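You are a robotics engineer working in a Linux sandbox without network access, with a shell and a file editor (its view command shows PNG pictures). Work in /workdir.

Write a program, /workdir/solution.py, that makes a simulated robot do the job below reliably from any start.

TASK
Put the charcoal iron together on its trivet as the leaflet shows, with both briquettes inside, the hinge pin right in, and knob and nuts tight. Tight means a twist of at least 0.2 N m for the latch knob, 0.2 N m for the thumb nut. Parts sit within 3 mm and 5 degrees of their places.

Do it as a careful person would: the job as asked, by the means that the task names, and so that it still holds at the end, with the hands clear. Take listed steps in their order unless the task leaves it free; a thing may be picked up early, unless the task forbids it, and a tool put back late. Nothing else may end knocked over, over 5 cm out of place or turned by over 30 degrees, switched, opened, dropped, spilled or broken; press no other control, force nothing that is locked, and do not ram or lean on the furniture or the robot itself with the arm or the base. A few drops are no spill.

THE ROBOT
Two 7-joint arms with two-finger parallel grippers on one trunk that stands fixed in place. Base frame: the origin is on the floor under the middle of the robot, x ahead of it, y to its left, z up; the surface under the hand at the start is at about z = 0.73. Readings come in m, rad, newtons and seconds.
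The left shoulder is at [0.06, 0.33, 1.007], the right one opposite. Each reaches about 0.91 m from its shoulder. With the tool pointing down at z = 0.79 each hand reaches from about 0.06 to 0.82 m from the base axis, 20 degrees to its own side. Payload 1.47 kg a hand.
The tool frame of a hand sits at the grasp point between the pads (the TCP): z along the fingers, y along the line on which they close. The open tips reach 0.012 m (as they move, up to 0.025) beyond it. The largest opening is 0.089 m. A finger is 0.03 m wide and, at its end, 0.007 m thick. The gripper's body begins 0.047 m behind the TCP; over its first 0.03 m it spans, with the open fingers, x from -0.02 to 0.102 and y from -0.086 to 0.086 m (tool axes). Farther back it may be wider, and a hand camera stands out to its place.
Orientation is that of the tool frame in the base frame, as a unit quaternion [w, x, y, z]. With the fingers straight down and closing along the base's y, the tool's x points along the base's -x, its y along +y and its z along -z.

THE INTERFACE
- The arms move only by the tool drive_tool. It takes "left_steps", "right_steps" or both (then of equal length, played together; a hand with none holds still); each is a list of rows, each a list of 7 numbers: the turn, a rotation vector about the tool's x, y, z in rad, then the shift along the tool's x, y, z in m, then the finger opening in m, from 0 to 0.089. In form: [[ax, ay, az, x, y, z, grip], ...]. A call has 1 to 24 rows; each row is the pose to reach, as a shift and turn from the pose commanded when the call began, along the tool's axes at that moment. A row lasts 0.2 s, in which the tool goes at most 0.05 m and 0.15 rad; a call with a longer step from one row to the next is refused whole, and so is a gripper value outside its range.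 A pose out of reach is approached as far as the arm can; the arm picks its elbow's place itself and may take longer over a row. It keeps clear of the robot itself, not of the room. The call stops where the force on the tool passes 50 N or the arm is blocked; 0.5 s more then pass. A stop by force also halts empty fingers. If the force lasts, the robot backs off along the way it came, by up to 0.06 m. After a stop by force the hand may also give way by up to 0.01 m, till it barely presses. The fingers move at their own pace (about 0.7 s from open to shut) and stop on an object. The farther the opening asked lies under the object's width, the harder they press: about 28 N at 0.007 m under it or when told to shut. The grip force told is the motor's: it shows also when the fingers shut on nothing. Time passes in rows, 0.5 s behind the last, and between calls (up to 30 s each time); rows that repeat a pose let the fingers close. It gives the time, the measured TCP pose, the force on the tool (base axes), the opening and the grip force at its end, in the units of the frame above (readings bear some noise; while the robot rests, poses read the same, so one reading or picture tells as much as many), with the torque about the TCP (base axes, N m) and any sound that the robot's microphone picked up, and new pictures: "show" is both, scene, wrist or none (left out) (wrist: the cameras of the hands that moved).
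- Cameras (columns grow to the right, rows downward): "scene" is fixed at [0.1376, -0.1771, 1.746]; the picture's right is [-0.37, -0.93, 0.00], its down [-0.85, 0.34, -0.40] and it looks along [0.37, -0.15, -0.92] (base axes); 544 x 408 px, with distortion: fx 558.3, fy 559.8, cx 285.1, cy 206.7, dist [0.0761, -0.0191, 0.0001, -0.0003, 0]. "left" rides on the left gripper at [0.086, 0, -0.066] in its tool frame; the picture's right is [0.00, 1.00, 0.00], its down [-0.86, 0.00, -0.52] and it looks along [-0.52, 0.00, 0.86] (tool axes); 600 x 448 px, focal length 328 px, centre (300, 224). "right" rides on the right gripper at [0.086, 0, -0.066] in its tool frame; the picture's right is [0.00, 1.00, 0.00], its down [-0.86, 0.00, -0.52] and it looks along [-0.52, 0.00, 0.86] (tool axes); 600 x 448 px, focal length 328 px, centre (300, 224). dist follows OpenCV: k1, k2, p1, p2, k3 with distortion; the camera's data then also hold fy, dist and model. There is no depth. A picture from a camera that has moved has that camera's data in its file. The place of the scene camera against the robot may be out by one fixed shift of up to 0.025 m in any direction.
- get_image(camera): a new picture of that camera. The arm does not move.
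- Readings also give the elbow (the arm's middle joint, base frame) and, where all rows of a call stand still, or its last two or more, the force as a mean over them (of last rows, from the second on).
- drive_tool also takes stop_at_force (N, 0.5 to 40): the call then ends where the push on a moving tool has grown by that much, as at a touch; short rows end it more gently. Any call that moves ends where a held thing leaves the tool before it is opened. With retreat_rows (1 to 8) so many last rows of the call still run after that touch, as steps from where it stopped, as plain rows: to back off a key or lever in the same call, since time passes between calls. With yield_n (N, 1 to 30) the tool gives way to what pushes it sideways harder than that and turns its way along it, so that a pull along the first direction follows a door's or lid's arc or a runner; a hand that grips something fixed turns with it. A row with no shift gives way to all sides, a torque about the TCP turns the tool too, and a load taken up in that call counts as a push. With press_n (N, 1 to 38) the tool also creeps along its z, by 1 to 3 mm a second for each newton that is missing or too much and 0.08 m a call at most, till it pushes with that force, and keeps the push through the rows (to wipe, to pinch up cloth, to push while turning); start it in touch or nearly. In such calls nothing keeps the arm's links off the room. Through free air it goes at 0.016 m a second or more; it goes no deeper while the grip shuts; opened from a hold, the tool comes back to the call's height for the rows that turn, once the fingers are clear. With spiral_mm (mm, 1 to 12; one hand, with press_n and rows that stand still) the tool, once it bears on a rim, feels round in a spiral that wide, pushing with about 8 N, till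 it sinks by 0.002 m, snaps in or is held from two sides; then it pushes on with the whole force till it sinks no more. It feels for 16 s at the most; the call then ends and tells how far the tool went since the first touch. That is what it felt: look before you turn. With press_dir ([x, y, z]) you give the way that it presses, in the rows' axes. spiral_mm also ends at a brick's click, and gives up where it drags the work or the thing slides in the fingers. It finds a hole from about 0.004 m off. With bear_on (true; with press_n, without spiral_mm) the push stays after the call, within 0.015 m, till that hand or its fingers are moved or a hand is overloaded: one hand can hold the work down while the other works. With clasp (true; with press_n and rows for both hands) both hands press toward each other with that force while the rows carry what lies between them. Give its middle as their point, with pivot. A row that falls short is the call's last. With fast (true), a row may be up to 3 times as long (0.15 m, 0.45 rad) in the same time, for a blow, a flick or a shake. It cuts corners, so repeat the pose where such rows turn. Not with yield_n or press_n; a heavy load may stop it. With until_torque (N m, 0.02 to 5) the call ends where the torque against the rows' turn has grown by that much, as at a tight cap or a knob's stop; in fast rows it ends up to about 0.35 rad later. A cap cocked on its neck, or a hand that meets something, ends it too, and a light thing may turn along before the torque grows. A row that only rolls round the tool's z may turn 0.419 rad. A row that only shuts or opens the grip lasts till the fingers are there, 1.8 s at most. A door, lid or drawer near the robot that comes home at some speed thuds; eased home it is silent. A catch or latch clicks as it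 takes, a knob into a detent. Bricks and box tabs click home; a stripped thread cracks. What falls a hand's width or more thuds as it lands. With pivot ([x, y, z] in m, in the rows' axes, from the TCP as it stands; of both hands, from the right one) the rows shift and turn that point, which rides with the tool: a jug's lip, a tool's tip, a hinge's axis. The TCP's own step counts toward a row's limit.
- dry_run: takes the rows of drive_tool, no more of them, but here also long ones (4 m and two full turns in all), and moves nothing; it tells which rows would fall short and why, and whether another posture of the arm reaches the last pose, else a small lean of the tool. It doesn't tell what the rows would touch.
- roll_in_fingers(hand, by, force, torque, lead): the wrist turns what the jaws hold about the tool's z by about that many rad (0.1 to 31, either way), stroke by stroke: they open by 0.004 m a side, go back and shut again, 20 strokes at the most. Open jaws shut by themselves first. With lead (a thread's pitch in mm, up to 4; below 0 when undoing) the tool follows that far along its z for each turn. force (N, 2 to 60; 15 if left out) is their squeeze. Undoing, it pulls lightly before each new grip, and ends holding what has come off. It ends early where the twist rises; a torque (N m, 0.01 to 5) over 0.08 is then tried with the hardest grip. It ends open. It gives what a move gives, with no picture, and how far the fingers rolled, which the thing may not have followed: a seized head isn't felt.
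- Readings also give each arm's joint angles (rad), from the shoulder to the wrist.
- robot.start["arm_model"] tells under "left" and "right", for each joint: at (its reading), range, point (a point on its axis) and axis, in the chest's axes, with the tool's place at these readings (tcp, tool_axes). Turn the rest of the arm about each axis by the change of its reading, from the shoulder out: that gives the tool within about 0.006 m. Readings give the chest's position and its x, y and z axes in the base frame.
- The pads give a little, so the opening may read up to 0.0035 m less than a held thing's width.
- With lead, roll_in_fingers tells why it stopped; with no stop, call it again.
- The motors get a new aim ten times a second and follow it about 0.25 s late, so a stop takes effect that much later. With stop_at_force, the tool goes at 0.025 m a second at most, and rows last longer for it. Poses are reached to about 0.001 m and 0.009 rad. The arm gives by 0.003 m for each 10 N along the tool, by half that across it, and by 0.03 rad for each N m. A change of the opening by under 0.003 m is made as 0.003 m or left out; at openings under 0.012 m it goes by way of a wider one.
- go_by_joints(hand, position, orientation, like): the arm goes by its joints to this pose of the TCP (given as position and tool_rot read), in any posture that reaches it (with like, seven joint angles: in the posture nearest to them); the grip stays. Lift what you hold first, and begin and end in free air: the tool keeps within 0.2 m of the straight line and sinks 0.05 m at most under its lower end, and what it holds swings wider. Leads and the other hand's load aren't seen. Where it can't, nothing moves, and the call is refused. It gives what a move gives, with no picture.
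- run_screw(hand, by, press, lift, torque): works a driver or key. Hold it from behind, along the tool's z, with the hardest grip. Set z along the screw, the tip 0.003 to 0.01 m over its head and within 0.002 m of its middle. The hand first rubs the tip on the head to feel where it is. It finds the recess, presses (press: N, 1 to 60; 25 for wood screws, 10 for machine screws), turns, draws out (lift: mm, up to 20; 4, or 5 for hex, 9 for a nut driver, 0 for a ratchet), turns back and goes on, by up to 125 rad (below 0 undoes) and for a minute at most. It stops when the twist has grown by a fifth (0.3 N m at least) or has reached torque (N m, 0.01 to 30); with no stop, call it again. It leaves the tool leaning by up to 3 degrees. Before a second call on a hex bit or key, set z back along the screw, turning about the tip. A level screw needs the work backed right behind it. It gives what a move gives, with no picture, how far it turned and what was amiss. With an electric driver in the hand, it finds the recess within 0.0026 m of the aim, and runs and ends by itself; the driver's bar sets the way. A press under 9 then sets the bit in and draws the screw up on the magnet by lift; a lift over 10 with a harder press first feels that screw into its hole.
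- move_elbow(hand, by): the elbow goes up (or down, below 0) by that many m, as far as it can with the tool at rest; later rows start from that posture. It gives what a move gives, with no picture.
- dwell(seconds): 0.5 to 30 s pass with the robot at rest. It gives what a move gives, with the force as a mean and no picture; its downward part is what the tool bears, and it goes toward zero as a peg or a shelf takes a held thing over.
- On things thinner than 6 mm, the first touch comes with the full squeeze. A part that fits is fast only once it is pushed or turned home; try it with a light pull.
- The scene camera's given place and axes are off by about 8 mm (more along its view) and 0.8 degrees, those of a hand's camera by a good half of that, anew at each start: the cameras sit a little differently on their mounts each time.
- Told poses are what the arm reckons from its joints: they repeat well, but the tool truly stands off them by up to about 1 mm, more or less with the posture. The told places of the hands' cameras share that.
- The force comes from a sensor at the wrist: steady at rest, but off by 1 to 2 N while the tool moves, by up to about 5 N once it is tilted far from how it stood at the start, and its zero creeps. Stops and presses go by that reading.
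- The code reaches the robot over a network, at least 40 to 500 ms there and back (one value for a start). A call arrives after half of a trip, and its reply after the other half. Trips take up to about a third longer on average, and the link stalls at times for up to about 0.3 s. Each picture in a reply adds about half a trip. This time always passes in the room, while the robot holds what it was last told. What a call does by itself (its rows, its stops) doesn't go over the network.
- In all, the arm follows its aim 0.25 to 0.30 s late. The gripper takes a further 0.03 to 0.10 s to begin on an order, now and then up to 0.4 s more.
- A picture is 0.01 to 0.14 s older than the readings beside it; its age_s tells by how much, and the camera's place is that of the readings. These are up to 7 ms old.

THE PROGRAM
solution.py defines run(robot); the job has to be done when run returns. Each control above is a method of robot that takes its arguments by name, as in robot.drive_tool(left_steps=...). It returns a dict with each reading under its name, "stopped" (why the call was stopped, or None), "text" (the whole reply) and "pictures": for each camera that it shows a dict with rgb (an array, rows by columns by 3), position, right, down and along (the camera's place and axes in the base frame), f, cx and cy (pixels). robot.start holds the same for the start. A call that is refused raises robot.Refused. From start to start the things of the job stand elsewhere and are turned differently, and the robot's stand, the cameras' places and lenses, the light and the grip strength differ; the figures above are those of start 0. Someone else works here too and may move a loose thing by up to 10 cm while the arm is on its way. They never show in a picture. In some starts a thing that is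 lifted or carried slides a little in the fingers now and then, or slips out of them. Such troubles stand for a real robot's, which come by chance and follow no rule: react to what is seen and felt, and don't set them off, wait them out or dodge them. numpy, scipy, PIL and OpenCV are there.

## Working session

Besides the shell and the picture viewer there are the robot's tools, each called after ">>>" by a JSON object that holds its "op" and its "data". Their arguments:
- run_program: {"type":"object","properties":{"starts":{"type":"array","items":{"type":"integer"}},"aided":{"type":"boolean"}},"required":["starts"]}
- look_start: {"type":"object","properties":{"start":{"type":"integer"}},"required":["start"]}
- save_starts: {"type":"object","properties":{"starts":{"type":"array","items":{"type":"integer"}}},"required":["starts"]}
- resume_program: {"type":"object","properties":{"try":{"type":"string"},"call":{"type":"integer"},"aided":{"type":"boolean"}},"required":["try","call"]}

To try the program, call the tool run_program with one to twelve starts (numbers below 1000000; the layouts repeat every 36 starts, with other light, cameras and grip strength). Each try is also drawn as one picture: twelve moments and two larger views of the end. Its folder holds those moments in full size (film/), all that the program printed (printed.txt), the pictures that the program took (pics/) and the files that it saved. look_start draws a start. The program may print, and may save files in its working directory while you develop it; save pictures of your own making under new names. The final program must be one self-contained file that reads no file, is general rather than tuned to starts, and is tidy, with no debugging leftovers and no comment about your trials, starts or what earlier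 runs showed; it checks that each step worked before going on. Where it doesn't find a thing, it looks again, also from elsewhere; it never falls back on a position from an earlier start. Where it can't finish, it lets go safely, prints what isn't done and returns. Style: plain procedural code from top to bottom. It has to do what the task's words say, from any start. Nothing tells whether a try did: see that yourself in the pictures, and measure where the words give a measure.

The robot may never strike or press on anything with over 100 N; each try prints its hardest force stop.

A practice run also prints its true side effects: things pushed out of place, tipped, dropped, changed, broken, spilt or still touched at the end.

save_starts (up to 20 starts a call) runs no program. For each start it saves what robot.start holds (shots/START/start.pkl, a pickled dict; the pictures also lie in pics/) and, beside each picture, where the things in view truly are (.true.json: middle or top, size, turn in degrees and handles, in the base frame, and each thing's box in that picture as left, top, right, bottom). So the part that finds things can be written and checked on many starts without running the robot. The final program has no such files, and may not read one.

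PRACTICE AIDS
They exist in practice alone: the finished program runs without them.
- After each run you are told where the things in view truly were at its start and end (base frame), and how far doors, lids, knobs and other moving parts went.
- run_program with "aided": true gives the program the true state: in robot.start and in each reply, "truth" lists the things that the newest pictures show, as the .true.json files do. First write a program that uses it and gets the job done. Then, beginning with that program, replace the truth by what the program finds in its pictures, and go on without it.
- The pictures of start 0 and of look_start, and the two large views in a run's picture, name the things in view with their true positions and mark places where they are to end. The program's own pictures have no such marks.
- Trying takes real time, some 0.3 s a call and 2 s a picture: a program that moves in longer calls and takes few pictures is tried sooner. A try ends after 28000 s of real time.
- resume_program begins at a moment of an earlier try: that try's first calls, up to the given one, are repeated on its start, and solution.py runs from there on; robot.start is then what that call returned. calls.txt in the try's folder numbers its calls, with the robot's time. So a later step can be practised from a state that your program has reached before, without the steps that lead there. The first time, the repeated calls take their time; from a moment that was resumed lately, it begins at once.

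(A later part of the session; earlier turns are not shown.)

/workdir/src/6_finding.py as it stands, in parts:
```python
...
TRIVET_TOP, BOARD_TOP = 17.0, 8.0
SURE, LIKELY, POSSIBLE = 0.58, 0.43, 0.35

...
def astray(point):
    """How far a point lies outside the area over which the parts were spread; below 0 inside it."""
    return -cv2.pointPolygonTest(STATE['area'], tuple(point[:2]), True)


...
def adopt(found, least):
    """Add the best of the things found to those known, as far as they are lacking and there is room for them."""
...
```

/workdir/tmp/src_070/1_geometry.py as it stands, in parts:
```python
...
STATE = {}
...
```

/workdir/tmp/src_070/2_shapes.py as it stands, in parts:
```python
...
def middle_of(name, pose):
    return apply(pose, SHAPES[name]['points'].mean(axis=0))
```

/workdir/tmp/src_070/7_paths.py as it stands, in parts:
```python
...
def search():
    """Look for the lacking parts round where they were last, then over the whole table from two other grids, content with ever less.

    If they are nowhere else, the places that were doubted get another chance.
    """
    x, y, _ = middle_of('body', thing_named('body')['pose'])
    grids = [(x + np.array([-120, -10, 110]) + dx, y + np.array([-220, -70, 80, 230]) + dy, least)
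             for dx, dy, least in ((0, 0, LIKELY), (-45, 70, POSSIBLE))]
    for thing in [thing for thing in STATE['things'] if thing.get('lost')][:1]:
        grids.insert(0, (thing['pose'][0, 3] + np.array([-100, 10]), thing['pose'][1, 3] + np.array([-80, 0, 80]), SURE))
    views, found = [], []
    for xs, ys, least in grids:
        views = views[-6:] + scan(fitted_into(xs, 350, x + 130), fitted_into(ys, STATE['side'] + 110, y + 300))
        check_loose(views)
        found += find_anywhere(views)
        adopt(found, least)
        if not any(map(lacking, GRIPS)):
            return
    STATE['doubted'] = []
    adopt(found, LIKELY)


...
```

```bash
cd /workdir; cat src/8_grips.py
```

```text
# ------------------------------------------------------------------ taking parts up and setting them down

# at: the spot between the pads; flank: another one, for a part that has fallen over; depths: how far the tips may go past it;
# wide: the opening on the way to it; turns and leans: of the tool against the part, with which it can go straight into its place;
# spare: turns that only do for setting it down; rolls: sideways tilts that the closing pads undo; skews: those that stay;
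# sway: the tilt from which it rights itself when let go; weight: in N, where that matters;
# plain: the support that it shows from close by, where other things may look like it.
GRIPS = {
    'grate': dict(at=(-6.6, 0, 36), flank=(-6.6, 33, 8), depths=(10, 8, 6, 3), width=5, wide=24,
                  turns=(0, 180), leans=(-26, 10), rolls=(7, 14), weight=4, plain=0.4),
    'briquette': dict(at=(0, 0, 28), depths=(7, 5, 3), width=34, wide=50,
                      turns=range(30, 360, 60), leans=(-5, 5), spare=range(0, 360, 60), sway=14),
    'lid': dict(at=(75.9, 0, 21), flank=(75.9, 33, 5), depths=(7, 5, 3), width=11, wide=30,
                turns=(0, 180), leans=(-17, 9), rolls=(6, 12), weight=8),
    'pin': dict(at=(-21, 0, 0), depths=(5.5, 3.5, 1.5), width=17, wide=34,
                turns=(180,), leans=(-5, 5), spare=(0,), rolls=(15,), sway=7),
    'knob': dict(at=(0, 0, 10), depths=(7, 5, 3), width=24, wide=40,
                 turns=range(30, 360, 60), leans=(-3.5, 3.5), spare=range(0, 360, 60), sway=14),
    'pillar': dict(at=(0, 0, 46), depths=(10, 8, 6, 3), width=17, wide=34, turns=range(0, 360, 15), leans=(-26, 26)),
    'handle': dict(at=(0, 0, 13), flank=(0, 0, 13), depths=(6, 4, 2, 0.5, -1.5), width=28, wide=36,
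                   turns=(0, 180), leans=(-17, 17), rolls=(9,), skews=(17, 24, 29)),
    'nut': dict(at=(0, 0, 9), depths=(6, 4, 2, 0), width=26, wide=40, turns=range(0, 360, 15), leans=(-3.5, 3.5), sway=14, plain=0.52),
}
LEANS = [0, 180] + [side * lean for lean in (8, 16, 25, 35, 45, 60, 75, 90, 125, 135, 145, 162) for side in (-1, 1)]


def ready_to_place(name, hold):
    """Whether a part that lies so in the fingers can go into its place without a new grip."""
    grip = GRIPS[name]
    lean = -np.degrees(np.arctan2(hold[0, 2], -hold[2, 2]))
    square = any(abs(wrap(yaw_of(inverse(hold)) - turn)) < 8 for turn in grip['turns'])
    return square and grip['leans'][0] <= lean <= grip['leans'][1] and abs(hold[1, 2]) < 0.1 and abs(apply(hold, grip['at'])[0]) < 4.5


def landing(name, hold):
    """How a part that is so held can be left on the table, upright or else on its side or its head.

    Returns a cost, the pose in which to let it go and the pose in which it will come to rest.
    """
    grip, options, closing = GRIPS[name], [(np.inf, None, None)], hold[1, :3]
    if abs(closing[2]) > 0.8:
        tilts, most_drop = [(0 * closing, np.array([off, 0, 0])) for off in (-44, -37, -30, 30, 37, 44)], 9
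    else:
        sides, sway = [0] + [90, -90] * (ON_ITS_SIDE in KINDS[name][2]) + [180] * (ON_ITS_HEAD in KINDS[name][2]), grip.get('sway', 0)
        tilts, most_drop = [(side * closing, off * closing) for side in sides for off in range(-sway, sway + 1, 7)], 4
    for side, off in tilts:
        pose = resting(name, side + off, STATE['table'])
        tool = pose @ inverse(hold)
        drop = max(STATE['table'] + 2 - apply(tool, hand_hull(grip['width'], grip['wide'])['points'])[:, 2].min(), 0)
        if tilt_of(tool) > 118 and drop < most_drop:
            foot = min(apply(pose, SHAPES[name]['points']), key=lambda point: point[2])
            middle = middle_of(name, moved(*foot) @ turned(*-off) @ moved(*-foot) @ pose)
            cost = length(side) / 9 + 0.1 * length(off) + 0.5 * drop + 0.02 * (180 - tilt_of(tool))
            options.append((cost, moved(z=drop) @ pose, moved(*middle[:2]) @ resting(name, side, STATE['table'])))
    return min(options, key=lambda option: option[0])


def spun_like(name, pose, model):
    """Of the poses in which the part looks the same, the one nearest to the model pose."""
    period = KINDS[name][1]
    return pose @ turned(z=period * round(heading((inverse(pose) @ model)[:3, 0]) / period))


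def tried_on(thing):
    """The tool poses that have been tried on a part where it lies now."""
    return [tool for spot, tool in STATE['tried'] if length(spot - middle_of(thing['name'], thing['pose'])) < 8]


def failures(tool, tried):
    return sum(length(turn_of(tool @ inverse(other))) < 25 for other in tried)


def grip_options(thing, tried):
    """The grips that point more down than sideways and lead somewhere, as (cost, tool pose, hold)."""
    name, grip, options = thing['name'], GRIPS[thing['name']], []
    flips = [np.eye(4)] + [moved(z=2 * middle_of(name, np.eye(4))[2]) @ turned(x=180)] * (name in ('pillar', 'briquette', 'handle'))
    rolls = [(0, 0)] + [(side * roll, 0) for roll in grip.get('rolls', ()) for side in (1, -1)]
    rolls += [(0, side * skew) for skew in grip.get('skews', ()) for side in (1, -1)]
    offsets = [(0.4 * (grip['depths'][0] - depth) + 0.1 * abs(aside), aside, moved(aside, 0, depth - finger_reach(grip['width'])))
               for depth in grip['depths'] for aside in (0, -6, 6, -11, 11)]
    sites = [moved(*grip['at'])] + [moved(*np.multiply(grip['flank'], (1, side, 1))) @ turned(x=-90 * side) for side in (1, -1) if 'flank' in grip]
    for site, lean, turn, (roll, skew) in itertools.product(sites, LEANS, (*grip['turns'], *grip.get('spare', ())), rolls):
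        held = site @ pointing_down((0, 0, 0), turn, lean) @ turned(x=skew)
        for frame in [thing['pose'] @ flip @ held @ turned(x=roll) for flip in flips]:
            if frame[2, 2] < -0.45:
                ready, detour = ready_to_place(name, inverse(held)), 5 + landing(name, inverse(held @ moved(z=-finger_reach(0))))[0]
                awkward = 0.06 * abs(lean) + 0.2 * abs(roll + skew) + 4 * failures(frame, tried)
                options += [(cost + awkward + (0 if ready and not aside else detour), frame @ offset, inverse(held @ offset))
                            for cost, aside, offset in offsets]
    return options


def access(tool, hull, ignored):
    """A cost for bringing the hand down along its axis to this pose."""
    cost = (strain(tool, hull) + strain(tool @ moved(z=-90), hull)) / 2
    for back in (0, 40, 90):
        cost += crowding(tool @ moved(z=-back), hull, ignored) if cost < np.inf else 0
    return cost


def plan_grip(thing, tried=(), ignored=()):
    """The best grip: the tool's pose, its opening on the way and the part's pose in it once it is held."""
    def further(plan):
        cost = access(plan['tool'], hand_hull(grip['width'], plan['wide']), [thing, *ignored])
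        return cost if cost == np.inf or ready_to_place(thing['name'], plan['hold']) else cost + landing(thing['name'], plan['hold'])[0]

    grip = GRIPS[thing['name']]
    return cheapest([(cost + extra, dict(tool=tool, wide=wide, hold=hold)) for cost, tool, hold in grip_options(thing, tried)
                     for extra, wide in ((0, grip['wide']), (4, grip['width'] + 7))], further)


def in_the_way(thing):
    """The loose parts that would have to be moved aside for a grip on this one, or else for a push."""
    movable = [other for name in GRIPS for other in loose(name) if other is not thing]
    plan = plan_grip(thing, ignored=movable)
    if not plan:
        near = [other for other in movable if distance_to(SHAPES[other['name']], apply(inverse(other['pose']), points_of(thing))).min() < 40]
        return near if near and not plan_shove(thing, ()) else []
    hull = hand_hull(GRIPS[thing['name']]['width'], plan['wide'])
    return [other for other in movable if access(plan['tool'], hull, [third for third in known() if third is not other]) == np.inf]


def shove_options(thing, way):
    """The shifts this way that would bring a part into the open, with their costs."""
    middle, options = points_of(thing).mean(axis=0), []
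    others = np.vstack([points_of(other) for other in known() if other is not thing])
    cost = 6 * abs(np.cross(way, UP) @ thing['pose'][:3, 2])
    for distance in range(10, 131, 10):
        end = middle + distance * way
        cost += 0.4 + crowding(moved(*distance * way + 2 * UP) @ thing['pose'], SHAPES[thing['name']], [thing]) / 10
        room = min(length((others - end)[:, :2]).min() - radius_of(thing['name']), end[1] - STATE['side'] - 50)
        safe = end[1] > min(middle[1] - 1, STATE['side'] + 70) and astray(end) < max(astray(middle) + 30, 0)
        if safe and cost < np.inf and distance % 30 == 10 and distance > 10:
            options.append((cost + 0.3 * max(45 - room, 0) + 0.1 * max(astray(end) + 50, 0), distance * way))
    return options


def plan_shove(thing, tried):
    """The best way to push a part that can't be gripped into the open with shut fingers: the tool's pose and its shift."""
    def further(plan):
        cost = access(plan['tool'], hull, [thing])
        for share in (0.4, 0.7, 1.0):
            tool = moved(*share * plan['shove']) @ plan['tool']
            cost += strain(tool, hull) / 3 + crowding(tool, hull, [thing]) if cost < np.inf else 0
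        return cost

    hull, points, options = hand_hull(0, 0), points_of(thing), []
    floor = max(points[:, 2].min(), STATE['table'])
    for angle in range(0, 360, 20) if floor < STATE['table'] + 12 else ():
        way, across = turned(z=angle)[:3, :2].T
        shoves = shove_options(thing, way)
        for turn, lean, roll, aside in itertools.product((90, 180, 270), (0, -20, 20, -40, 40), (0, -18, 18, -33, 33), (0, -9, 9)):
            tool = pointing_down(points.mean(axis=0) + aside * across, angle + turn, lean) @ turned(x=roll) @ moved(z=-finger_reach(0))
            hand = apply(tool, hull['points'])
            low = hand[:, 2] < hand[:, 2].min() + np.ptp(points[:, 2])
            if hull['points'][low, 2].min() > -40:
                tool = moved(*((points @ way).min() - (hand[low] @ way).max() - 4) * way + (floor - hand[:, 2].min()) * UP) @ tool
                awkward = 0.04 * (abs(lean) + abs(roll)) + 0.1 * abs(aside) + 4 * failures(tool, tried)
                options += [(cost + awkward + 0.4 * rise, dict(tool=moved(z=rise) @ tool, wide=0, shove=shove))
                            for cost, shove in shoves for rise in (3, 11)]
    return cheapest(options, further)


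def sight(thing, views):
    """Fit a loose part afresh; it counts as lost if the newest picture should show it there and doesn't."""
    name, views = thing['name'], block_views(views, ('body', *GRIPS))
    pose, _ = refined(name, thing['pose'], views, 2.5)
    in_sight = len(sighted(SHAPES[name], views[-1], in_camera(views[-1], thing['pose']))[0]) > 25
    if in_sight and (support(name, pose, views[-1:]) < 0.3 * thing['score'] or not colour_suits(name, pose, views[-1:])):
        count_as_lost(thing, "it isn't where it was")
    thing['pose'] = spun_like(name, pose, thing['pose'])


def reconsider(thing, views):
    """Unless the part plainly stands as at first, try every way in which it may lie; it counts as lost if none fits."""
    name, views = thing['name'], block_views(views, ('body', *GRIPS))
    score = support(name, thing['pose'], views)
    if thing.get('upset') or tilt_of(thing['pose']) > 1 or score < 0.5 * STATE['clarity']:
        for rival in ways_of_lying(thing, views)[:1]:
            if evidence(name, rival['pose'], views) > 1.06 * max(evidence(name, thing['pose'], views), 0) + 4:
                thing['pose'], score = spun_like(name, rival['pose'], thing['pose']), rival['score']
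        if score < GRIPS[name].get('plain', 0.25) * STATE['clarity']:
            count_as_lost(thing, 'what lies there is something else')


def approach(thing):
    """Bring the fingers down at a part, looking at it on the way; returns the plan that they follow."""
    earlier, tried, views = STATE['tried'], tried_on(thing), []
    for leeway in (4, 4, 7, 10):
        plan = plan_grip(thing, tried) or plan_shove(thing, tried)
        if not plan:
            count_as_lost(thing, 'there is no way to get at it')
        in_part = inverse(thing['pose']) @ plan['tool']
        STATE['tried'] = earlier + [(middle_of(thing['name'], thing['pose']), plan['tool'])]
        lookouts = [aloft(plan['tool'] @ moved(y=side * np.sign(plan['tool'][1, 1] + 1e-6), z=-115)) for side in (50, -50)]
        travel(min(lookouts, key=lambda pose: round(strain(pose, hand_hull(0, plan['wide'])) / 2, 0)), plan['wide'])
        views.append(take_view())
        sight(thing, views)
        travel(thing['pose'] @ in_part @ moved(z=-90))
        views.append(take_view())
        sight(thing, views)
        reconsider(thing, views[-4:])
        change = inverse(plan['tool']) @ thing['pose'] @ in_part
        if length(change[:3, 3]) < leeway and length(turn_of(change)) < leeway + 1:
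            break
    else:
        raise Setback("it can't be made out")
    short = feel(within_bounds(thing['pose'] @ in_part @ moved(z=-40)), 4)
    if not short:
        views.append(take_view())
        sight(thing, views)
        move(within_bounds(thing['pose'] @ in_part @ moved(z=-32)))
        short = feel(thing['pose'] @ in_part, 3, 3)
    if short > 3:
        back_off(45)
        raise Setback('the hand met something')
    if short:
        back_off(1)
    return dict(plan, tool=thing['pose'] @ in_part)


def push_clear(thing, plan):
    gone = 1 - feel(moved(*plan['shove']) @ STATE['aim'], 4, 3) / length(plan['shove'])
    shift(-4 * unit(plan['shove']))
    back_off(45)
    thing.update(lost=True, pose=moved(*gone * plan['shove']) @ thing['pose'])


def pick_up(thing, plan):
    grip = GRIPS[thing['name']]
    if 0.35 < abs(plan['hold'][1, 2]) < 0.6:
        feel(STATE['aim'] @ moved(z=3), 2, 0.6)
    error = (inverse(tool_pose()) @ plan['tool'])[:3, 3]
    if not -4 < set_grip(0) - grip['width'] < 6.5:
        let_go(plan['wide'], 45)
        raise Setback("the fingers didn't close on it")
    hold = moved(error[0], 0, error[2]) @ plan['hold']
    STATE.update(held=thing, hold=hold, gripped=hold, tried=[])
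    thing['upset'] = True
    if feel(within_bounds(moved(z=20) @ STATE['aim']), 6 + grip.get('weight', 0)) > 8:
        let_go(plan['wide'], 45)
        raise Setback("it doesn't lift")


def back_off(distance):
    move(within_bounds(STATE['aim'] @ moved(z=-distance)), step=15)


def let_go(width, distance):
    if STATE['held']:
        STATE['held']['pose'] = tool_pose() @ STATE['hold']
    STATE['held'] = None
    set_grip(width)
    back_off(distance)


def measure_hold(views):
    """See how the held part lies in the fingers, and return by how much that has changed.

    The part is taken to have slid, or a nut to be upside down, only if the pictures clearly say so.
    """
    name, views = STATE['held']['name'], [dict(view, tool=np.eye(4), blockers=()) for view in views]
    firm = fit(name, STATE['gripped'], views, (0.6, 0.15, 0.15, 0.05, 0.25, 0.15))
    slid = max((fit(name, STATE['hold'], views, (2 * k, 0.2, 2 * k, 0.1, 4 * k, 0.3)) for k in (1, 2.5)),
               key=lambda hold: support(name, hold, views))
    if support(name, slid, views) > 1.12 * support(name, firm, views) + 0.03:
        STATE['gripped'] = firm = slid
    if name == 'nut':
        flipped = fit(name, end_for_end(name, firm), views, (2, 0.2, 2, 0.1, 4, 0.3))
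        if evidence(name, flipped, views) > evidence(name, firm, views) + 12:
            STATE['gripped'] = firm = flipped
    change, STATE['hold'] = apply(firm, SHAPES[name]['points']) - apply(STATE['hold'], SHAPES[name]['points']), firm
    return length(change).max()


def set_down():
    """Leave the held part on a free spot of the table, upright if it can be."""
    part, name = STATE['held'], STATE['held']['name']
    hull, area = hand_hull(GRIPS[name]['width'], GRIPS[name]['wide']), STATE['area'][:, 0]
    others, options = np.vstack([points_of(thing)[:, :2] for thing in STATE['things'] if thing is not part] + STATE['bumps']), []
    _, release, rest = landing(name, STATE['hold'])
    if release is None:
        raise Setback("it can't be set down")
    for x, y in itertools.product(*(np.arange(low, high, 25) for low, high in zip(area.min(axis=0), area.max(axis=0)))):
        room = length(others - (x, y)).min() - radius_of(name) * (0.6 if name in ('lid', 'grate') else 1)
        inside, spot = -astray((x, y)), [(x, y, STATE['table'] + 4)]
        if room > 12 and inside > 10 and all(distance_to(SHAPES[thing['name']], apply(inverse(thing['pose']), spot)) > 0 for thing in known()):
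            cost = 0.05 * max(60 - room, 0) + 0.05 * max(50 - inside, 0) + 0.002 * length(STATE['aim'][:2, 3] - (x, y))
            cost += 0.02 * max(abs(length(STATE['shoulder'][:2] - (x, y)) - 470) - 110, 0)
            options += [(cost, moved(x, y) @ turned(z=turn)) for turn in range(0, 360, 30)]

    def further(place):
        tool = place @ release @ inverse(STATE['hold'])
        righting = pointing_down(middle_of(name, place @ rest) + 10 * UP, heading((place @ rest)[:3, 2]), -45) @ moved(z=-22)
        regrip = righting if tilt_of(rest) > 45 else tool
        cost = (strain(tool, hull) + strain(regrip, hull) + strain(regrip @ moved(z=-90), hull)) / 3 + max(50 - wall_gap(tool, hull), 0) / 10
        for pose in (tool, tool @ moved(z=-45), moved(z=40) @ tool, regrip):
            cost += crowding(pose, hull) if cost < np.inf else 0
        return cost + crowding(place @ release, SHAPES[name]) if cost < np.inf else cost

    place = cheapest(options, further)
    if place is None:
        raise Setback('there is no room to set it down')
    tool = place @ release @ inverse(STATE['hold'])
    travel(moved(z=12) @ tool)
    feel(moved(z=-6) @ tool, 2, 1)
    shift(0.5 * UP)
    let_go(GRIPS[name]['wide'], 45)
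    part['pose'] = place @ rest


def next_to_move(name):
    """A part of this kind that can be gripped, else one that is in its way, else any of this kind."""
    if lacking(name):
        search()
    wanted = sorted(loose(name), key=lambda thing: len(tried_on(thing)))
    if not wanted:
        raise Setback("it isn't to be seen")
    return next(filter(plan_grip, itertools.chain(wanted, (other for thing in wanted for other in in_the_way(thing)))), wanted[0])


def fetch(name):
    """Get a part of this kind into the fingers, lying so that it can go into its place."""
    for _ in range(8):
        if not STATE['held']:
            thing = next_to_move(name)
            plan = approach(thing)
            if 'shove' in plan:
                push_clear(thing, plan)
                continue
            pick_up(thing, plan)
        measure_hold([take_view()])
        if STATE['held']['name'] == name and ready_to_place(name, STATE['hold']) and not wrist_flipped():
            return
        set_down()
    raise Setback("it won't lie straight in the fingers")
```

```bash
cd /workdir; cat src/9_job.py; cat tools/bench.py; cat tools/st.sh; ls tools
```

```text
# ------------------------------------------------------------------ putting parts in their places

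SNUG, TIGHT, FIRM, PITCH = 0.2, 0.23, 0.3, 1.0


def seat_of(step):
    return thing_named(step['base'])['pose'] @ step['seat']


def yaw_for(step):
    return heading(thing_named(step['base'])['pose'][:3, 0]) + step['yaw']


def tool_at(step, rise=0.0):
    """The tool pose at which the held part stands that far over its place."""
    wanted = pointing_down((0, 0, 0), yaw_for(step)) @ STATE['hold']
    return moved(z=rise) @ spun_like(step['name'], seat_of(step), wanted) @ inverse(STATE['hold'])


def sight_iron(name, views):
    """Fit the body, or the lid and then its rod ends, afresh, with whatever else stands in the pictures' way."""
    thing = thing_named(name)
    others = [(SHAPES[other['name']], other['pose']) for other in known() if other.get('placed') and other is not thing]
    views = [dict(view, blockers=view['blockers'] + others) for view in views]
    near, far = (fit(name, thing['pose'], views, (doubt, doubt, 0.4, 0.01, 0.01, 0.5 * doubt)) for doubt in (0.5, 6))
    pose = far if support(name, far, views) > 1.2 * support(name, near, views) + 0.05 else near
    if name == 'lid':
        pose = fit('rod ends', pose, views, (1, 1, 0.1, 0.01, 0.01, 0.1))
    score = support(name, pose, views)
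    if score > 0.15 * STATE['clarity']:
        change = pose @ inverse(thing['pose'])
        for other in known():
            if other.get('placed') or other['name'] in ('body', 'trivet'):
                other['pose'] = change @ other['pose']
    return score


def hover(step, start):
    """Bring the held part to where its way in starts, measuring the iron and the hold on the way.

    A heavy part goes straight there at first, rather than hang half over the rim.
    """
    sides = () if 'weight' in GRIPS[step['name']] and not STATE['setbacks'] else (55, -55)
    for _ in range(3):
        views = []
        for pose in sorted((aloft(aloft(start()) @ moved(y=side)) for side in sides), key=lambda pose: length((pose - STATE['aim'])[:2, 3])):
            travel(pose)
            views.append(take_view())
        if views:
            measure_hold(views)
            sight_iron(step['base'], views)
        travel(moved(z=10) @ start())
        views.append(take_view())
        sight_iron(step['base'], views)
        change, STATE['free force'] = measure_hold(views[-1:]), force()
        if not ready_to_place(step['name'], STATE['hold']):
            raise Setback('it has slid in the fingers')
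        if change < 2:
            return


def work_in(start, goal, limit, row, pitch, tries, slack=0.8):
    """Feel the held part along a line; returns how far short it stays.

    Wherever it catches, a spiral of offsets is tried round a middle that gives way to what pushes from the side.
    """
    way, whole = unit(goal[:3, 3] - start[:3, 3]), length(goal[:3, 3] - start[:3, 3])
    across = unit(np.cross(way, (0.3, 0.5, 0.8)))
    centre, best, count = np.zeros(3), 0.0, 0
    while count < tries:
        offset = centre + pitch * np.sqrt(count) * (np.cos(2.4 * count) * across + np.sin(2.4 * count) * np.cross(way, across))
        move(moved(*offset + max(best - 2.5, 0) * way) @ start, anchored=count > 0)
        stopped = move(moved(*offset) @ goal, step=row, anchored=True, stop_at_force=limit)
        gone = (tool_pose()[:3, 3] - start[:3, 3]) @ way
        if not stopped or gone > whole - slack:
            return 0.0
        if gone > best + min(2.5 * row, 2):
            centre, count = offset, 0
        best, count = max(best, gone), count + 1
        shift((max(best - 2.5, 0) - gone) * way, rest=0, anchored=True)
        push = np.cross(way, np.cross(force() - STATE['free force'], way))
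        if length(push) > 1:
            centre = centre + min(0.3 * length(push), 0.8) * unit(push)
    return whole - best


def find_hole(step, depth):
    """Get the held part over the end of its stud or rod and that far down it."""
    hover(step, lambda: tool_at(step, step['entry']))
    tries = 22 * min(STATE['setbacks'] + 1, 3)
    if work_in(tool_at(step, step['entry'] + 3), tool_at(step, step['entry'] - depth), 1.2, 0.4, 0.5, tries):
        raise Setback("its hole wasn't found")


def lower(step, limit, row, pitch):
    """Let the held part down from where it is, with no second push once it is seated; returns how far over its place it stays."""
    seated = tool_at(step)[2, 3]
    work_in(STATE['aim'], moved(z=seated - 5 - STATE['aim'][2, 3]) @ STATE['aim'], limit, row, pitch, 9, slack=6.8)
    if tool_pose()[2, 3] > seated + 0.8:
        feel(moved(z=seated - 5 - STATE['aim'][2, 3]) @ STATE['aim'], min(limit, 3), 0.8)
    return tool_pose()[2, 3] - seated


def lay_inside(step):
    hover(step, lambda: tool_at(step, step['entry']))
    move(tool_at(step, step['entry']))
    if abs(lower(step, 3, 2, 0.3)) > 4:
        raise Setback("it doesn't come down on its place")
    let_go(step['release'], 10)


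def close_lid(step):
    find_hole(step, 5)
    if abs(lower(step, 2.5, 0.8, 0.3)) > 2.5:
        raise Setback("it doesn't come down on its place")
    let_go(step['release'], 10)


def slip_on(step):
    """Slide a part down its rod; if it binds on the way, let it go and press it down with the finger tips."""
    find_hole(step, 5)
    part, high = STATE['held'], lower(step, 7, 2.5, 0.55)
    let_go(step['release'], 10)
    if high > 2:
        top = apply(seat_of(step), (0, 0, SHAPES[step['name']]['points'][:, 2].max()))
        touch = pointing_down(top + finger_reach(13) * UP, yaw_of(STATE['aim']))
        shift((touch[2, 3] + high + 8 - STATE['aim'][2, 3]) * UP, step=15)
        STATE['width'] = 13
        move(moved(z=high + 8) @ touch, rest=2)
        for _ in range(3):
            high = feel(moved(z=-4) @ touch, 8, 2) - 4
            shift(15 * UP)
            if high < 2:
                break
        part['pose'] = moved(z=high) @ seat_of(step)
    if abs(high) > 3.5:
        raise Setback("it doesn't come down on its place")


def push_pin(step):
    """Start the pin through the lugs, then push it home by its head with the edge of one finger."""
    def drawn_back(distance):
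        return moved(*-distance * along) @ tool_at(step)

    along, width = seat_of(step)[:3, 0], GRIPS['pin']['width'] + 6
    hover(step, lambda: drawn_back(54))
    front = 16 - STATE['hold'][0, 3]
    if work_in(drawn_back(52), drawn_back(27 + front), 2.5, 0.8, 0.6, 14) > 8:
        move(drawn_back(56), step=3)
        raise Setback("it doesn't go into the lugs")
    pin, seat = STATE['held'], seat_of(step)
    pin['pose'], STATE['held'] = tool_pose() @ STATE['hold'], None
    set_grip(width)
    home = seat @ pointing_down((-18 - 15.7, width / 2 + 4.6, finger_reach(width) - 5), 180)
    behind = moved(*((pin['pose'] - seat)[:3, 3] @ along - 5) * along) @ home
    shift((behind - STATE['aim'])[:3, 3] @ along * along, step=8)
    move(behind)
    for limit in (2.5, 4.0, 8.0, 8.0, 12.0):
        feel(moved(*6 * along) @ home, limit, 0.7)
        out = (home - tool_pose())[:3, 3] @ along
        if out < 1 and limit > 3 or out < 2 and limit > 4:
            break
    shift(-8 * along)
    pin['pose'] = moved(*-out * along) @ seat
    if not -4.5 < out < 2.5:
        raise Impasse("the pin doesn't go home")


def tight(twists):
    """Whether the twists read show that it is firm, or else tight and turned on till the fingers slip."""
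    return max(twists, default=0) > (TIGHT if len(twists) > 20 else FIRM)


def turn_home(step, rest_twist, twists):
    """Turn the gripped knob or nut to the end of a stroke; once it is snug, go by small steps and note the twist at each."""
    def left():
        return wrap(yaw_of(STATE['aim']) - yaw_for(step)) + step['stroke']

    poses = rolls(STATE['aim'], left())
    if drive(poses + poses[-1:], anchored=True, until_torque=SNUG):
        while left() > -10 and not tight(twists):
            drive([STATE['aim'] @ turned(z=3)] * 3, anchored=True)
            twists.append(twist() - rest_twist)


def screw_on(step):
    """Start a knob or nut on its thread, then run it down and tighten it in strokes."""
    find_hole(step, 4.2)
    rest_twist, twists = twist(), []
    feel(moved(z=-6) @ STATE['aim'], 3, 0.4)
    axis, rise = (tool_pose() @ STATE['hold'])[:2, 3], tool_pose()[2, 3] - tool_at(step)[2, 3]
    STATE['held']['pose'], STATE['held'] = seat_of(step), None
    shift(-0.8 * UP, anchored=True)
    for turns in np.arange(0, 10, step['stroke'] / 360):
        before = tool_pose()
        turn_home(step, rest_twist, twists)
        if tight(twists):
            let_go(step['release'], 10)
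            if rise - turns * PITCH > 3:
                raise Impasse(f"the {step['name']} binds before it is down")
            return
        swing = turned(z=yaw_of(tool_pose()) - yaw_of(before))[:2, :2]
        axis += 0.3 * (np.linalg.solve(np.eye(2) - swing, tool_pose()[:2, 3] - swing @ before[:2, 3]) - axis)
        grip = pointing_down((*axis, seat_of(step)[2, 3] + 3 + finger_reach(opening())), yaw_of(STATE['aim']) + step['stroke'])
        poses = [STATE['aim']] + rolls(STATE['aim'], -step['stroke']) + [grip]
        drive(poses, [step['release']] * len(poses))
        rest_twist = twist()
        drive([STATE['aim'], moved(z=-0.6) @ STATE['aim']], [0, 0], anchored=True)
        if opening() < 0.8 * GRIPS[step['name']]['width']:
            break
    let_go(step['release'], 10)
    raise Setback("it doesn't come tight")


STEPS = [
    dict(name='grate', way=lay_inside, base='body', seat=moved(80.4, 0, 12), yaw=180, entry=64, release=16),
    *[dict(name='briquette', way=lay_inside, base='body', seat=moved(x, 0, 23), yaw=210, entry=52, release=39) for x in (32, 114)],
    dict(name='lid', way=close_lid, base='body', seat=moved(0, 0, 66), yaw=0, entry=16, release=28),
    dict(name='pin', way=push_pin, base='body', seat=moved(HINGE_X, -22.5, HINGE_Z) @ turned(z=90), yaw=270),
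    dict(name='knob', way=screw_on, base='body', seat=moved(STUD_X, 0, 77), yaw=210, entry=11.5, release=36, stroke=60),
    *[dict(name='pillar', way=slip_on, base='lid', seat=moved(x, 0, LID_TOP), yaw=270, entry=94.5, release=30) for x in ROD_XS],
    dict(name='handle', way=slip_on, base='lid', seat=moved(75, 0, 67), yaw=180, entry=38.5, release=40),
    *[dict(name='nut', way=screw_on, base='lid', seat=moved(x, 0, 93), yaw=330, entry=12.5, release=38, stroke=120) for x in ROD_XS],
]


def carry_out(step):
    for setbacks in range(12):
        STATE['setbacks'] = setbacks
        try:
            fetch(step['name'])
            part = STATE['held']
            step['way'](step)
            part.update(placed=True, pose=spun_like(step['name'], seat_of(step), part['pose']))
            return True
        except Setback as setback:
            print(f"{step['name']}: {setback}")
    return False


def withdraw():
    """Put down what the hand still holds and lift the hand clear."""
    for _ in range(4):
        try:
            if STATE['held']:
                set_down()
            travel(aloft(moved(z=max(STATE['table'] + 280 - STATE['aim'][2, 3], 0)) @ STATE['aim']))
            return
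        except Setback as setback:
            print(f'withdrawing the hand: {setback}')


def run(robot):
    begin(robot)
    left = list(STEPS)
    try:
        survey()
        while left and carry_out(left[0]):
            left.pop(0)
    except (Setback, Impasse) as trouble:
        print(trouble)
    withdraw()
    print('not done: ' + ', '.join(step['name'] for step in left) if left else 'done')
"""python3 tools/bench.py half(0/1) tag [filter]: run find_anywhere on each lying part of the benchmark; caches all finds"""
__name__='x'
exec(open('/workdir/tools/mkbench.py').read())
jobs=[]
for f in sorted(glob.glob('/workdir/tmp/bench/*.pkl')):
    B=pickle.load(open(f,'rb'))
    jobs+=[(f,i) for i,p in enumerate(B['parts']) if (10<p['tilt']<170 or p['name']=='pin') and (len(sys.argv)<4 or any(k in f+p['name'] for k in sys.argv[3].split(',')))]
out=[]
for f,i in jobs[int(sys.argv[1])::2]:
    B=pickle.load(open(f,'rb')); p=B['parts'][i]; STATE.update(B['state']); W=[unpack(e) for e in B['scans']]; STATE['first views']=[unpack(e) for e in B['first']]
    for g,views in enumerate((W[:12],W[6:24])):
        me=dict(name=p['name'],pose=p['pose'],lost=True)
        STATE['things']=list(B['state']['things'])+[q for q in B['parts'] if q is not p]+[me]
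        for n in GRIPS:
            STATE['things']+=[dict(name=n,pose=moved(3000,3000,0),score=1) for _ in range(lacking(n)-(n==p['name']))]
        t0=time.process_time(); found=find_anywhere(views); dt=time.process_time()-t0; sure=not me['lost']; me['lost']=True
        found=[t for t in found if not any(overlap(t,o) for o in known())]
        for t in found:
            t['d']=length(apply(t['pose'],MID[t['name']])-p['centre']); t['credit']=credit(t)/STATE['clarity']
            t['before']=support(t['name'],t['pose'],block_views(STATE['first views']))/STATE['clarity'] if t['credit']>0.15 else 0
        good=max([t for t in found if t['d']<14],key=lambda t:t['credit'],default=None); bad=max([t for t in found if t['d']>=14],key=lambda t:t['credit'],default=None)
        print(os.path.basename(f)[:-4],p['name'][:4],'t%d g%d'%(p['tilt'],g),'good',good and '%.2f/%.2f d%.0f'%(good['credit'],good['before'],good['d']),'bad',bad and '%.2f/%.2f'%(bad['credit'],bad['before']),'%.0fs'%dt,'WRONG'*int(bool(bad and (not good or bad['credit']>good['credit']))),flush=True)
        out.append(dict(f=f,i=i,g=g,found=found,part=p))
    pickle.dump(out,open('/workdir/tmp/bench_%s%s.pkl'%(sys.argv[2],sys.argv[1]),'wb'))
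export OMP_NUM_THREADS=1 OPENBLAS_NUM_THREADS=1; (python3 tools/stock.py 0 1 2 3 4 5 > tmp/o1 2>&1 & python3 tools/stock.py 6 7 8 9 10 11 > tmp/o2 2>&1; wait); cat tmp/o1 tmp/o2
bench.py
build.py
bundle.py
cal2.py
calib.py
data.py
ed.py
env.py
groups.py
label.py
lying.py
mkbench.py
mont.py
nogrip.py
plans.py
refind.py
replay.py
rf.sh
rv.py
shapefit.py
sheet.py
st.sh
stock.py
stockerr.py
truths.py
```

```bash
cd /workdir; cat tools/ed.py; cat tools/build.py; python3 - <<'E'
import sys; sys.path.insert(0,'tools')
p='src/7_paths.py'; s=open(p).read()
s=s.replace("""    If they are nowhere else, the places that were doubted get another chance.
""","""    If they show nowhere, the best of the faint finds is taken, to be judged from close by.
""")
s=s.replace("""    STATE['doubted'] = []
    adopt(found, LIKELY)
""","""    adopt([thing for thing in found if astray(middle_of(thing['name'], thing['pose'])) < 50], FAINT)
""")
open(p,'w').write(s)
p='src/6_finding.py'; s=open(p).read()
s=s.replace("SURE, LIKELY, POSSIBLE = 0.58, 0.43, 0.35","SURE, LIKELY, POSSIBLE, FAINT = 0.58, 0.43, 0.35, 0.18")
open(p,'w').write(s)
E
grep -n "FAINT" src/*; cat src/1_geometry.py | sed -n 1,135p
```

```text
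def sub(f,a,b,n=1):
    s=open(f).read(); assert s.count(a)>=1,(f,a); assert n!=1 or s.count(a)==1,(f,a); open(f,'w').write(s.replace(a,b))
def cut(f,a,b,new):
    s=open(f).read(); i=s.index(a); j=s.index(b,i) if b else len(s); open(f,'w').write(s[:i]+new+s[j:])
import sys, glob
fs = sorted(glob.glob('/workdir/src/*.py')) + ['/workdir/dev/' + f + '.py' for f in sys.argv[1:]]
open('/workdir/solution.py', 'w').write(''.join(open(f).read() for f in fs))
compile(open('/workdir/solution.py').read(), 'solution.py', 'exec')
src/6_finding.py:23:SURE, LIKELY, POSSIBLE, FAINT = 0.58, 0.43, 0.35, 0.18
src/7_paths.py:252:    adopt([thing for thing in found if astray(middle_of(thing['name'], thing['pose'])) < 50], FAINT)
"""Puts the charcoal iron together with the right arm and its hand camera.

Lengths are in mm and angles in degrees; a pose is a 4 x 4 matrix.
"""
import functools
import itertools

import cv2
import numpy as np
from scipy.spatial.transform import Rotation

STATE = {}
UP = np.array([0.0, 0.0, 1.0])


# ------------------------------------------------------------------ geometry

def pose_of(position=(0, 0, 0), turn=(0, 0, 0)):
    pose = np.eye(4)
    pose[:3, :3] = Rotation.from_rotvec(np.radians(turn)).as_matrix()
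    pose[:3, 3] = position
    return pose


def moved(x=0.0, y=0.0, z=0.0):
    return pose_of((x, y, z))


def turned(x=0.0, y=0.0, z=0.0):
    return pose_of(turn=(x, y, z))


def inverse(pose):
    return np.linalg.inv(pose)


def apply(pose, points):
    return np.asarray(points, float) @ pose[:3, :3].T + pose[:3, 3]


def turn_of(pose):
    return np.degrees(Rotation.from_matrix(pose[:3, :3]).as_rotvec())


def length(vectors):
    return np.linalg.norm(vectors, axis=-1)


def unit(vectors):
    return vectors / (length(vectors)[..., None] + 1e-12)


def heading(vector):
    return np.degrees(np.arctan2(vector[1], vector[0]))


def wrap(angle, period=360.0):
    return (angle + period / 2) % period - period / 2


def tilt_of(pose):
    return np.degrees(np.arccos(np.clip(pose[2, 2], -1, 1)))


# ------------------------------------------------------------------ shapes

def ring(radius, z, corners=16, x=0.0):
    angles = (np.arange(corners) + 0.5) * 2 * np.pi / corners
    return np.c_[x + radius * np.cos(angles), radius * np.sin(angles), np.full(corners, float(z))]


def lathe(profile, corners=16, x=0.0):
    return np.array([ring(radius, z, corners, x) for radius, z in profile])


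def outline(stations, z):
    """A convex outline, symmetric about x, from (x, half width) pairs."""
    side = [(x, -half, z) for x, half in stations]
    return np.array(side + [(x, -y, z) for x, y, _ in side[::-1] if y], float)


def block(xs, ys, zs):
    return np.array([[(xs[0], ys[0], z), (xs[1], ys[0], z), (xs[1], ys[1], z), (xs[0], ys[1], z)] for z in zs], float)


def shape_of(lofts, spacing):
    """Edge samples and convex pieces of a thing given as stacks of rings; a lone ring is a mark on a face."""
    edges, pieces = [], []
    for rings in lofts:
        rings = np.array(rings, float, ndmin=3)
        onward = np.roll(rings, -1, axis=1)
        axis = unit(np.cross(rings[0], onward[0]).sum(axis=0))
        sides = unit(np.cross(onward[1:] - rings[:-1], rings[1:] - onward[:-1]))
        cap = np.broadcast_to(axis, rings[:1].shape)
        faces = np.concatenate([-cap, sides, cap])
        edges.append(np.stack([rings, onward, faces[:-1], faces[1:]], axis=2).reshape(-1, 4, 3))
        edges.append(np.stack([rings[:-1], rings[1:], np.roll(sides, 1, axis=1), sides], axis=2).reshape(-1, 4, 3))
        for low, high, normals in zip(rings[:-1], rings[1:], sides):
            if (high[0] - low[0]) @ axis > 0.1:
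                normals, anchors = np.vstack([normals, -axis, axis]), np.vstack([low, low[0], high[0]])
                pieces.append((np.c_[normals, -(normals * anchors).sum(axis=1)], np.vstack([low, high])))
    first, last, one, other = np.concatenate(edges).transpose(1, 0, 2)
    counts = np.round(length(last - first) / spacing + 0.3).astype(int)
    owner = np.repeat(np.arange(len(counts)), counts)
    share = np.concatenate([(np.arange(count) + 0.5) / count for count in counts if count])
    return dict(points=first[owner] + share[:, None] * (last - first)[owner], tangents=unit(last - first)[owner],
                one=one[owner], other=other[owner], corners=[corners for _, corners in pieces],
                planes=np.vstack([planes for planes, _ in pieces]),
                starts=np.cumsum([0] + [len(planes) for planes, _ in pieces[:-1]]))


def hidden(shape, points, eye):
    """Which of the points the shape hides from the eye, all in the shape's frame."""
    normals, offsets = shape['planes'][:, :3], shape['planes'][:, 3]
    outside = points @ normals.T + offsets + 0.15
    rate = unit(eye - points) @ normals.T
    crossing = -outside / np.where(abs(rate) < 1e-9, 1e-9, rate)
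    enter = np.maximum.reduceat(np.where(rate <= -1e-9, crossing, 0.0), shape['starts'], axis=1)
    leave = np.minimum.reduceat(np.where(rate > -1e-9, crossing, 1e9), shape['starts'], axis=1)
    return (np.maximum(enter, 0) < leave).any(axis=1)


def visible_edges(shape, eye):
    """Indices of the samples on outlines and creases that an eye in the shape's frame sees."""
    sight = eye - shape['points']
    one, other = (sight * shape['one']).sum(axis=1) > 0, (sight * shape['other']).sum(axis=1) > 0
    crease = (shape['one'] * shape['other']).sum(axis=1) < 0.75
    found = np.flatnonzero((one != other) | (one & crease))
    return found[~hidden(shape, shape['points'][found], eye)]


def distance_to(shape, points):
    """Roughly how far the points lie outside the shape, in its frame."""
    outside = points @ shape['planes'][:, :3].T + shape['planes'][:, 3]
    return np.maximum.reduceat(outside, shape['starts'], axis=1).min(axis=1)
```

```bash
cd /workdir; export OMP_NUM_THREADS=1 OPENBLAS_NUM_THREADS=1; cat tools/mkbench.py | head -40; time (timeout 500 python3 tools/bench.py 0 new 925)
```

```text
exec(open('/workdir/tools/replay.py').read())
os.makedirs('/workdir/tmp/bench',exist_ok=True)
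def pack(v): return dict(png=open(v['file'],'rb').read(),pic=v['pic'],tool=v['tool'],width=v['width'])
def unpack(e):
    w=view_of(dict(e['pic'],rgb=cv2.imdecode(np.frombuffer(e['png'],np.uint8),1)[:,:,::-1].copy()),e['tool'],e['width']); w['blockers']=[]; return w
if __name__=='__main__':
  for folder in sys.argv[1:]:
    V=list(run_views(folder).values()); S=pickle.load(open(f'/workdir/runs/{folder}/scatter.pkl','rb')); state=pickle.load(open(f'/workdir/runs/{folder}/survey.pkl','rb'))
    STATE.update(state,things=[t for t in S['things'] if not t.get('lost')],held=None,doubted=[],tried=[])
    scans=V[S['n0']:]; W=[unpack(pack(v)) for v in scans]; T=[]
    for v in scans:
        for u in v['truth'] or []:
            if u['name'] in NAMES and u['centre'][2]>0.7 and all(length(np.array(u['centre'])-o['centre'])>0.004 for o in T): T.append(u)
    base=[t for t in STATE['things'] if t['name'] in('body','trivet','board') or any(NAMES[u['name']]==t['name'] and length(apply(t['pose'],MID[t['name']])-1000*np.array(u['centre']))<5 for u in T)]
    STATE['things']=list(base); parts=[]
    for u in T:
        n,c=NAMES[u['name']],1000*np.array(u['centre'])
        if any(t['name']==n and length(apply(t['pose'],MID[n])-c)<5 for t in base) or n=='body': continue
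        pose=turned(y=u['tilt']-90*(n=='pin')); pose=moved(*c-apply(pose,MID[n])-(0,0,1))@pose
        t=dict(name=n,pose=pose); vs=block_views([w for w in W if shows(w,n,pose)])
        best=(ways_of_lying(t,vs) or [dict(t,score=0)])[0]; d=length(apply(best['pose'],MID[n])-c)
        print(folder[9:],n,'tilt',u['tilt'],'z%.0f'%c[2],'fit t%.0f d%.0f s%.2f'%(tilt_of(best['pose']),d,best['score']/STATE['clarity']),flush=True)
        parts.append(dict(best if d<8 else dict(t,score=0),centre=c,tilt=u['tilt']))
    pickle.dump(dict(state=dict(STATE,things=base),parts=parts,first=[pack(v) for v in V[:12]],scans=[pack(v) for v in scans]),open(f'/workdir/tmp/bench/{folder[9:]}.pkl','wb'))
925 knob t90 g0 good 0.31/0.03 d3 bad 0.25/0.18 47s 
925 knob t90 g1 good 0.45/0.04 d2 bad 0.27/0.30 61s 
real	1m49.936s
user	1m49.843s
sys	0m1.726s
```

```bash
cd /workdir; cat tools/replay.py; cat tools/shapefit.py | head -60; ls tmp/keep tmp/bench; ls runs | tail -12; df -h . | tail -1
```

```text
exec(open('/workdir/tools/lying.py').read())
import copy
def pic_numbers(folder):
    return sorted(int(os.path.basename(f).split('_')[0]) for f in glob.glob(f'/workdir/runs/{folder}/pics/*_right.json'))[1:]
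def pic_view(folder, n, width):
    d = json.load(open(f'/workdir/runs/{folder}/pics/{n:03d}_right.json'))
    C = np.eye(4); C[:3, :3] = np.array([d['right'], d['down'], d['along']]).T; C[:3, 3] = 1000 * np.array(d['position'])
    C = pose_of(C[:3, 3], turn_of(C))
    v = view_of(dict(d, rgb=cv2.imread(f'/workdir/runs/{folder}/pics/{n:03d}_right.png')[:, :, ::-1].copy()), C @ inverse(GIVEN_MOUNT), width)
    v['blockers'] = []; v['n'] = n
    return v
def replay_survey(folder):
    ns = pic_numbers(folder); V = [pic_view(folder, n, (89, 60, 30)[k % 3]) for k, n in enumerate(ns[:12])]
    cache = f'/workdir/tmp/survey_{folder}.pkl'
    if os.path.exists(cache): STATE.update(pickle.load(open(cache, 'rb')))
    else:
        STATE.update(mount=GIVEN_MOUNT, things=[], doubted=[], tried=[], held=None, table=730.0, clarity=0.8, area=outline_of(block(*zip(*WORKSPACE), [0])[0]), shoulder=np.array([60., -330, 1007]))
        find_mount(V); find_body(V); calibrate_mount(V + [pic_view(folder, n, 40) for n in ns[12:15]], known(), ()); take_stock(V)
        pickle.dump({k: v for k, v in STATE.items() if k != 'first views'}, open(cache, 'wb'))
    STATE['first views'] = V
def place_up_to(k):
    for step in STEPS[:k]:
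        t = loose(step['name'])[0]; t.update(placed=True, pose=seat_of(step))
exec(open('/workdir/tools/env.py').read())
def gather(name, runs, per=2):
    """held views (first ones after a pick) and groups of pick views with the true pose"""
    H, G = [], []
    for run in runs:
        V = run_views(run); ks = sorted(V)
        for i, k in enumerate(ks):
            v = V[k]
            if v['held'] == name and V[ks[i - 1]]['held'] is None and 'approach' in V[ks[i - 1]]['stack']:
                for j in ks[i:i + per]:
                    if V[j]['held'] == name:
                        w = as_view(V[j]); w['blockers'] = []; w['tool'] = np.eye(4); H.append((w, v['mount'], v['hold']))
                ws = [as_view(V[j]) for j in ks[i - 3:i]]
                t = min((t for t in V[ks[i - 1]]['things'] if t['name'] == name), key=lambda t: length(t['pose'][:3, 3] - ws[-1]['tool'][:3, 3]))
                G.append((ws, v['mount'], t['pose'], min(truth_of(V[ks[i - 1]], name), key=lambda P: length(P[:3, 3] - t['pose'][:3, 3]))))
    return H, G
def evaluate(name, shape, H, G, show=None):
    SHAPES[name] = shape; a, b, d, e = [], [], [], []
    for w, m, h in H:
        STATE['mount'] = m
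        f = fit(name, h, [w], (1.5, 0.2, 1.5, 0.1, 3, 0.3), sweeps=(1, .4), rounds=3); a.append(support(name, f, [w]))
        d.append([*(apply(f, GRIPS[name]['at']) - apply(h, GRIPS[name]['at'])), turn_of(f @ inverse(h))[1]])
    for ws, m, P, T in G:
        STATE['mount'] = m
        f = fit(name, P, ws, (1, 1, 1, .01, .01, 1), sweeps=(1,), rounds=3); b.append(support(name, f, ws)); e.append(f[:3, 3] - T[:3, 3])
    if show is not None: print(show, 'held %.2f' % np.mean(a), np.mean(d, 0), np.std(d, 0), 'table %.2f' % np.mean(b), np.mean(e, 0), flush=True)
    return np.mean(a) + np.mean(b)
def descend(name, mk, p, steps, H, G, scales=(1, .5)):
    p = np.array(p, float); best = evaluate(name, mk(*p), H, G, p)
    for sc in scales:
        for k, st in enumerate(steps):
            for sg in (1, -1):
                while st:
                    q = p.copy(); q[k] += sg * st * sc; e = evaluate(name, mk(*q), H, G)
                    if e <= best + 0.003: break
                    p, best = q, e
        evaluate(name, mk(*p), H, G, p)
    return p
tmp/bench:
1009.pkl
1013.pkl
1019.pkl
1026.pkl
1033.pkl
1040.pkl
740.pkl
925.pkl

tmp/keep:
068_start740
070_start925
070_start924
070_start925
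070_start926
070_start927
070_start928
070_start929
071_start1009
071_start1013
071_start1019
071_start1026
071_start1033
071_start1040
/dev/vda        252G  5.5G   76G   7% /
```

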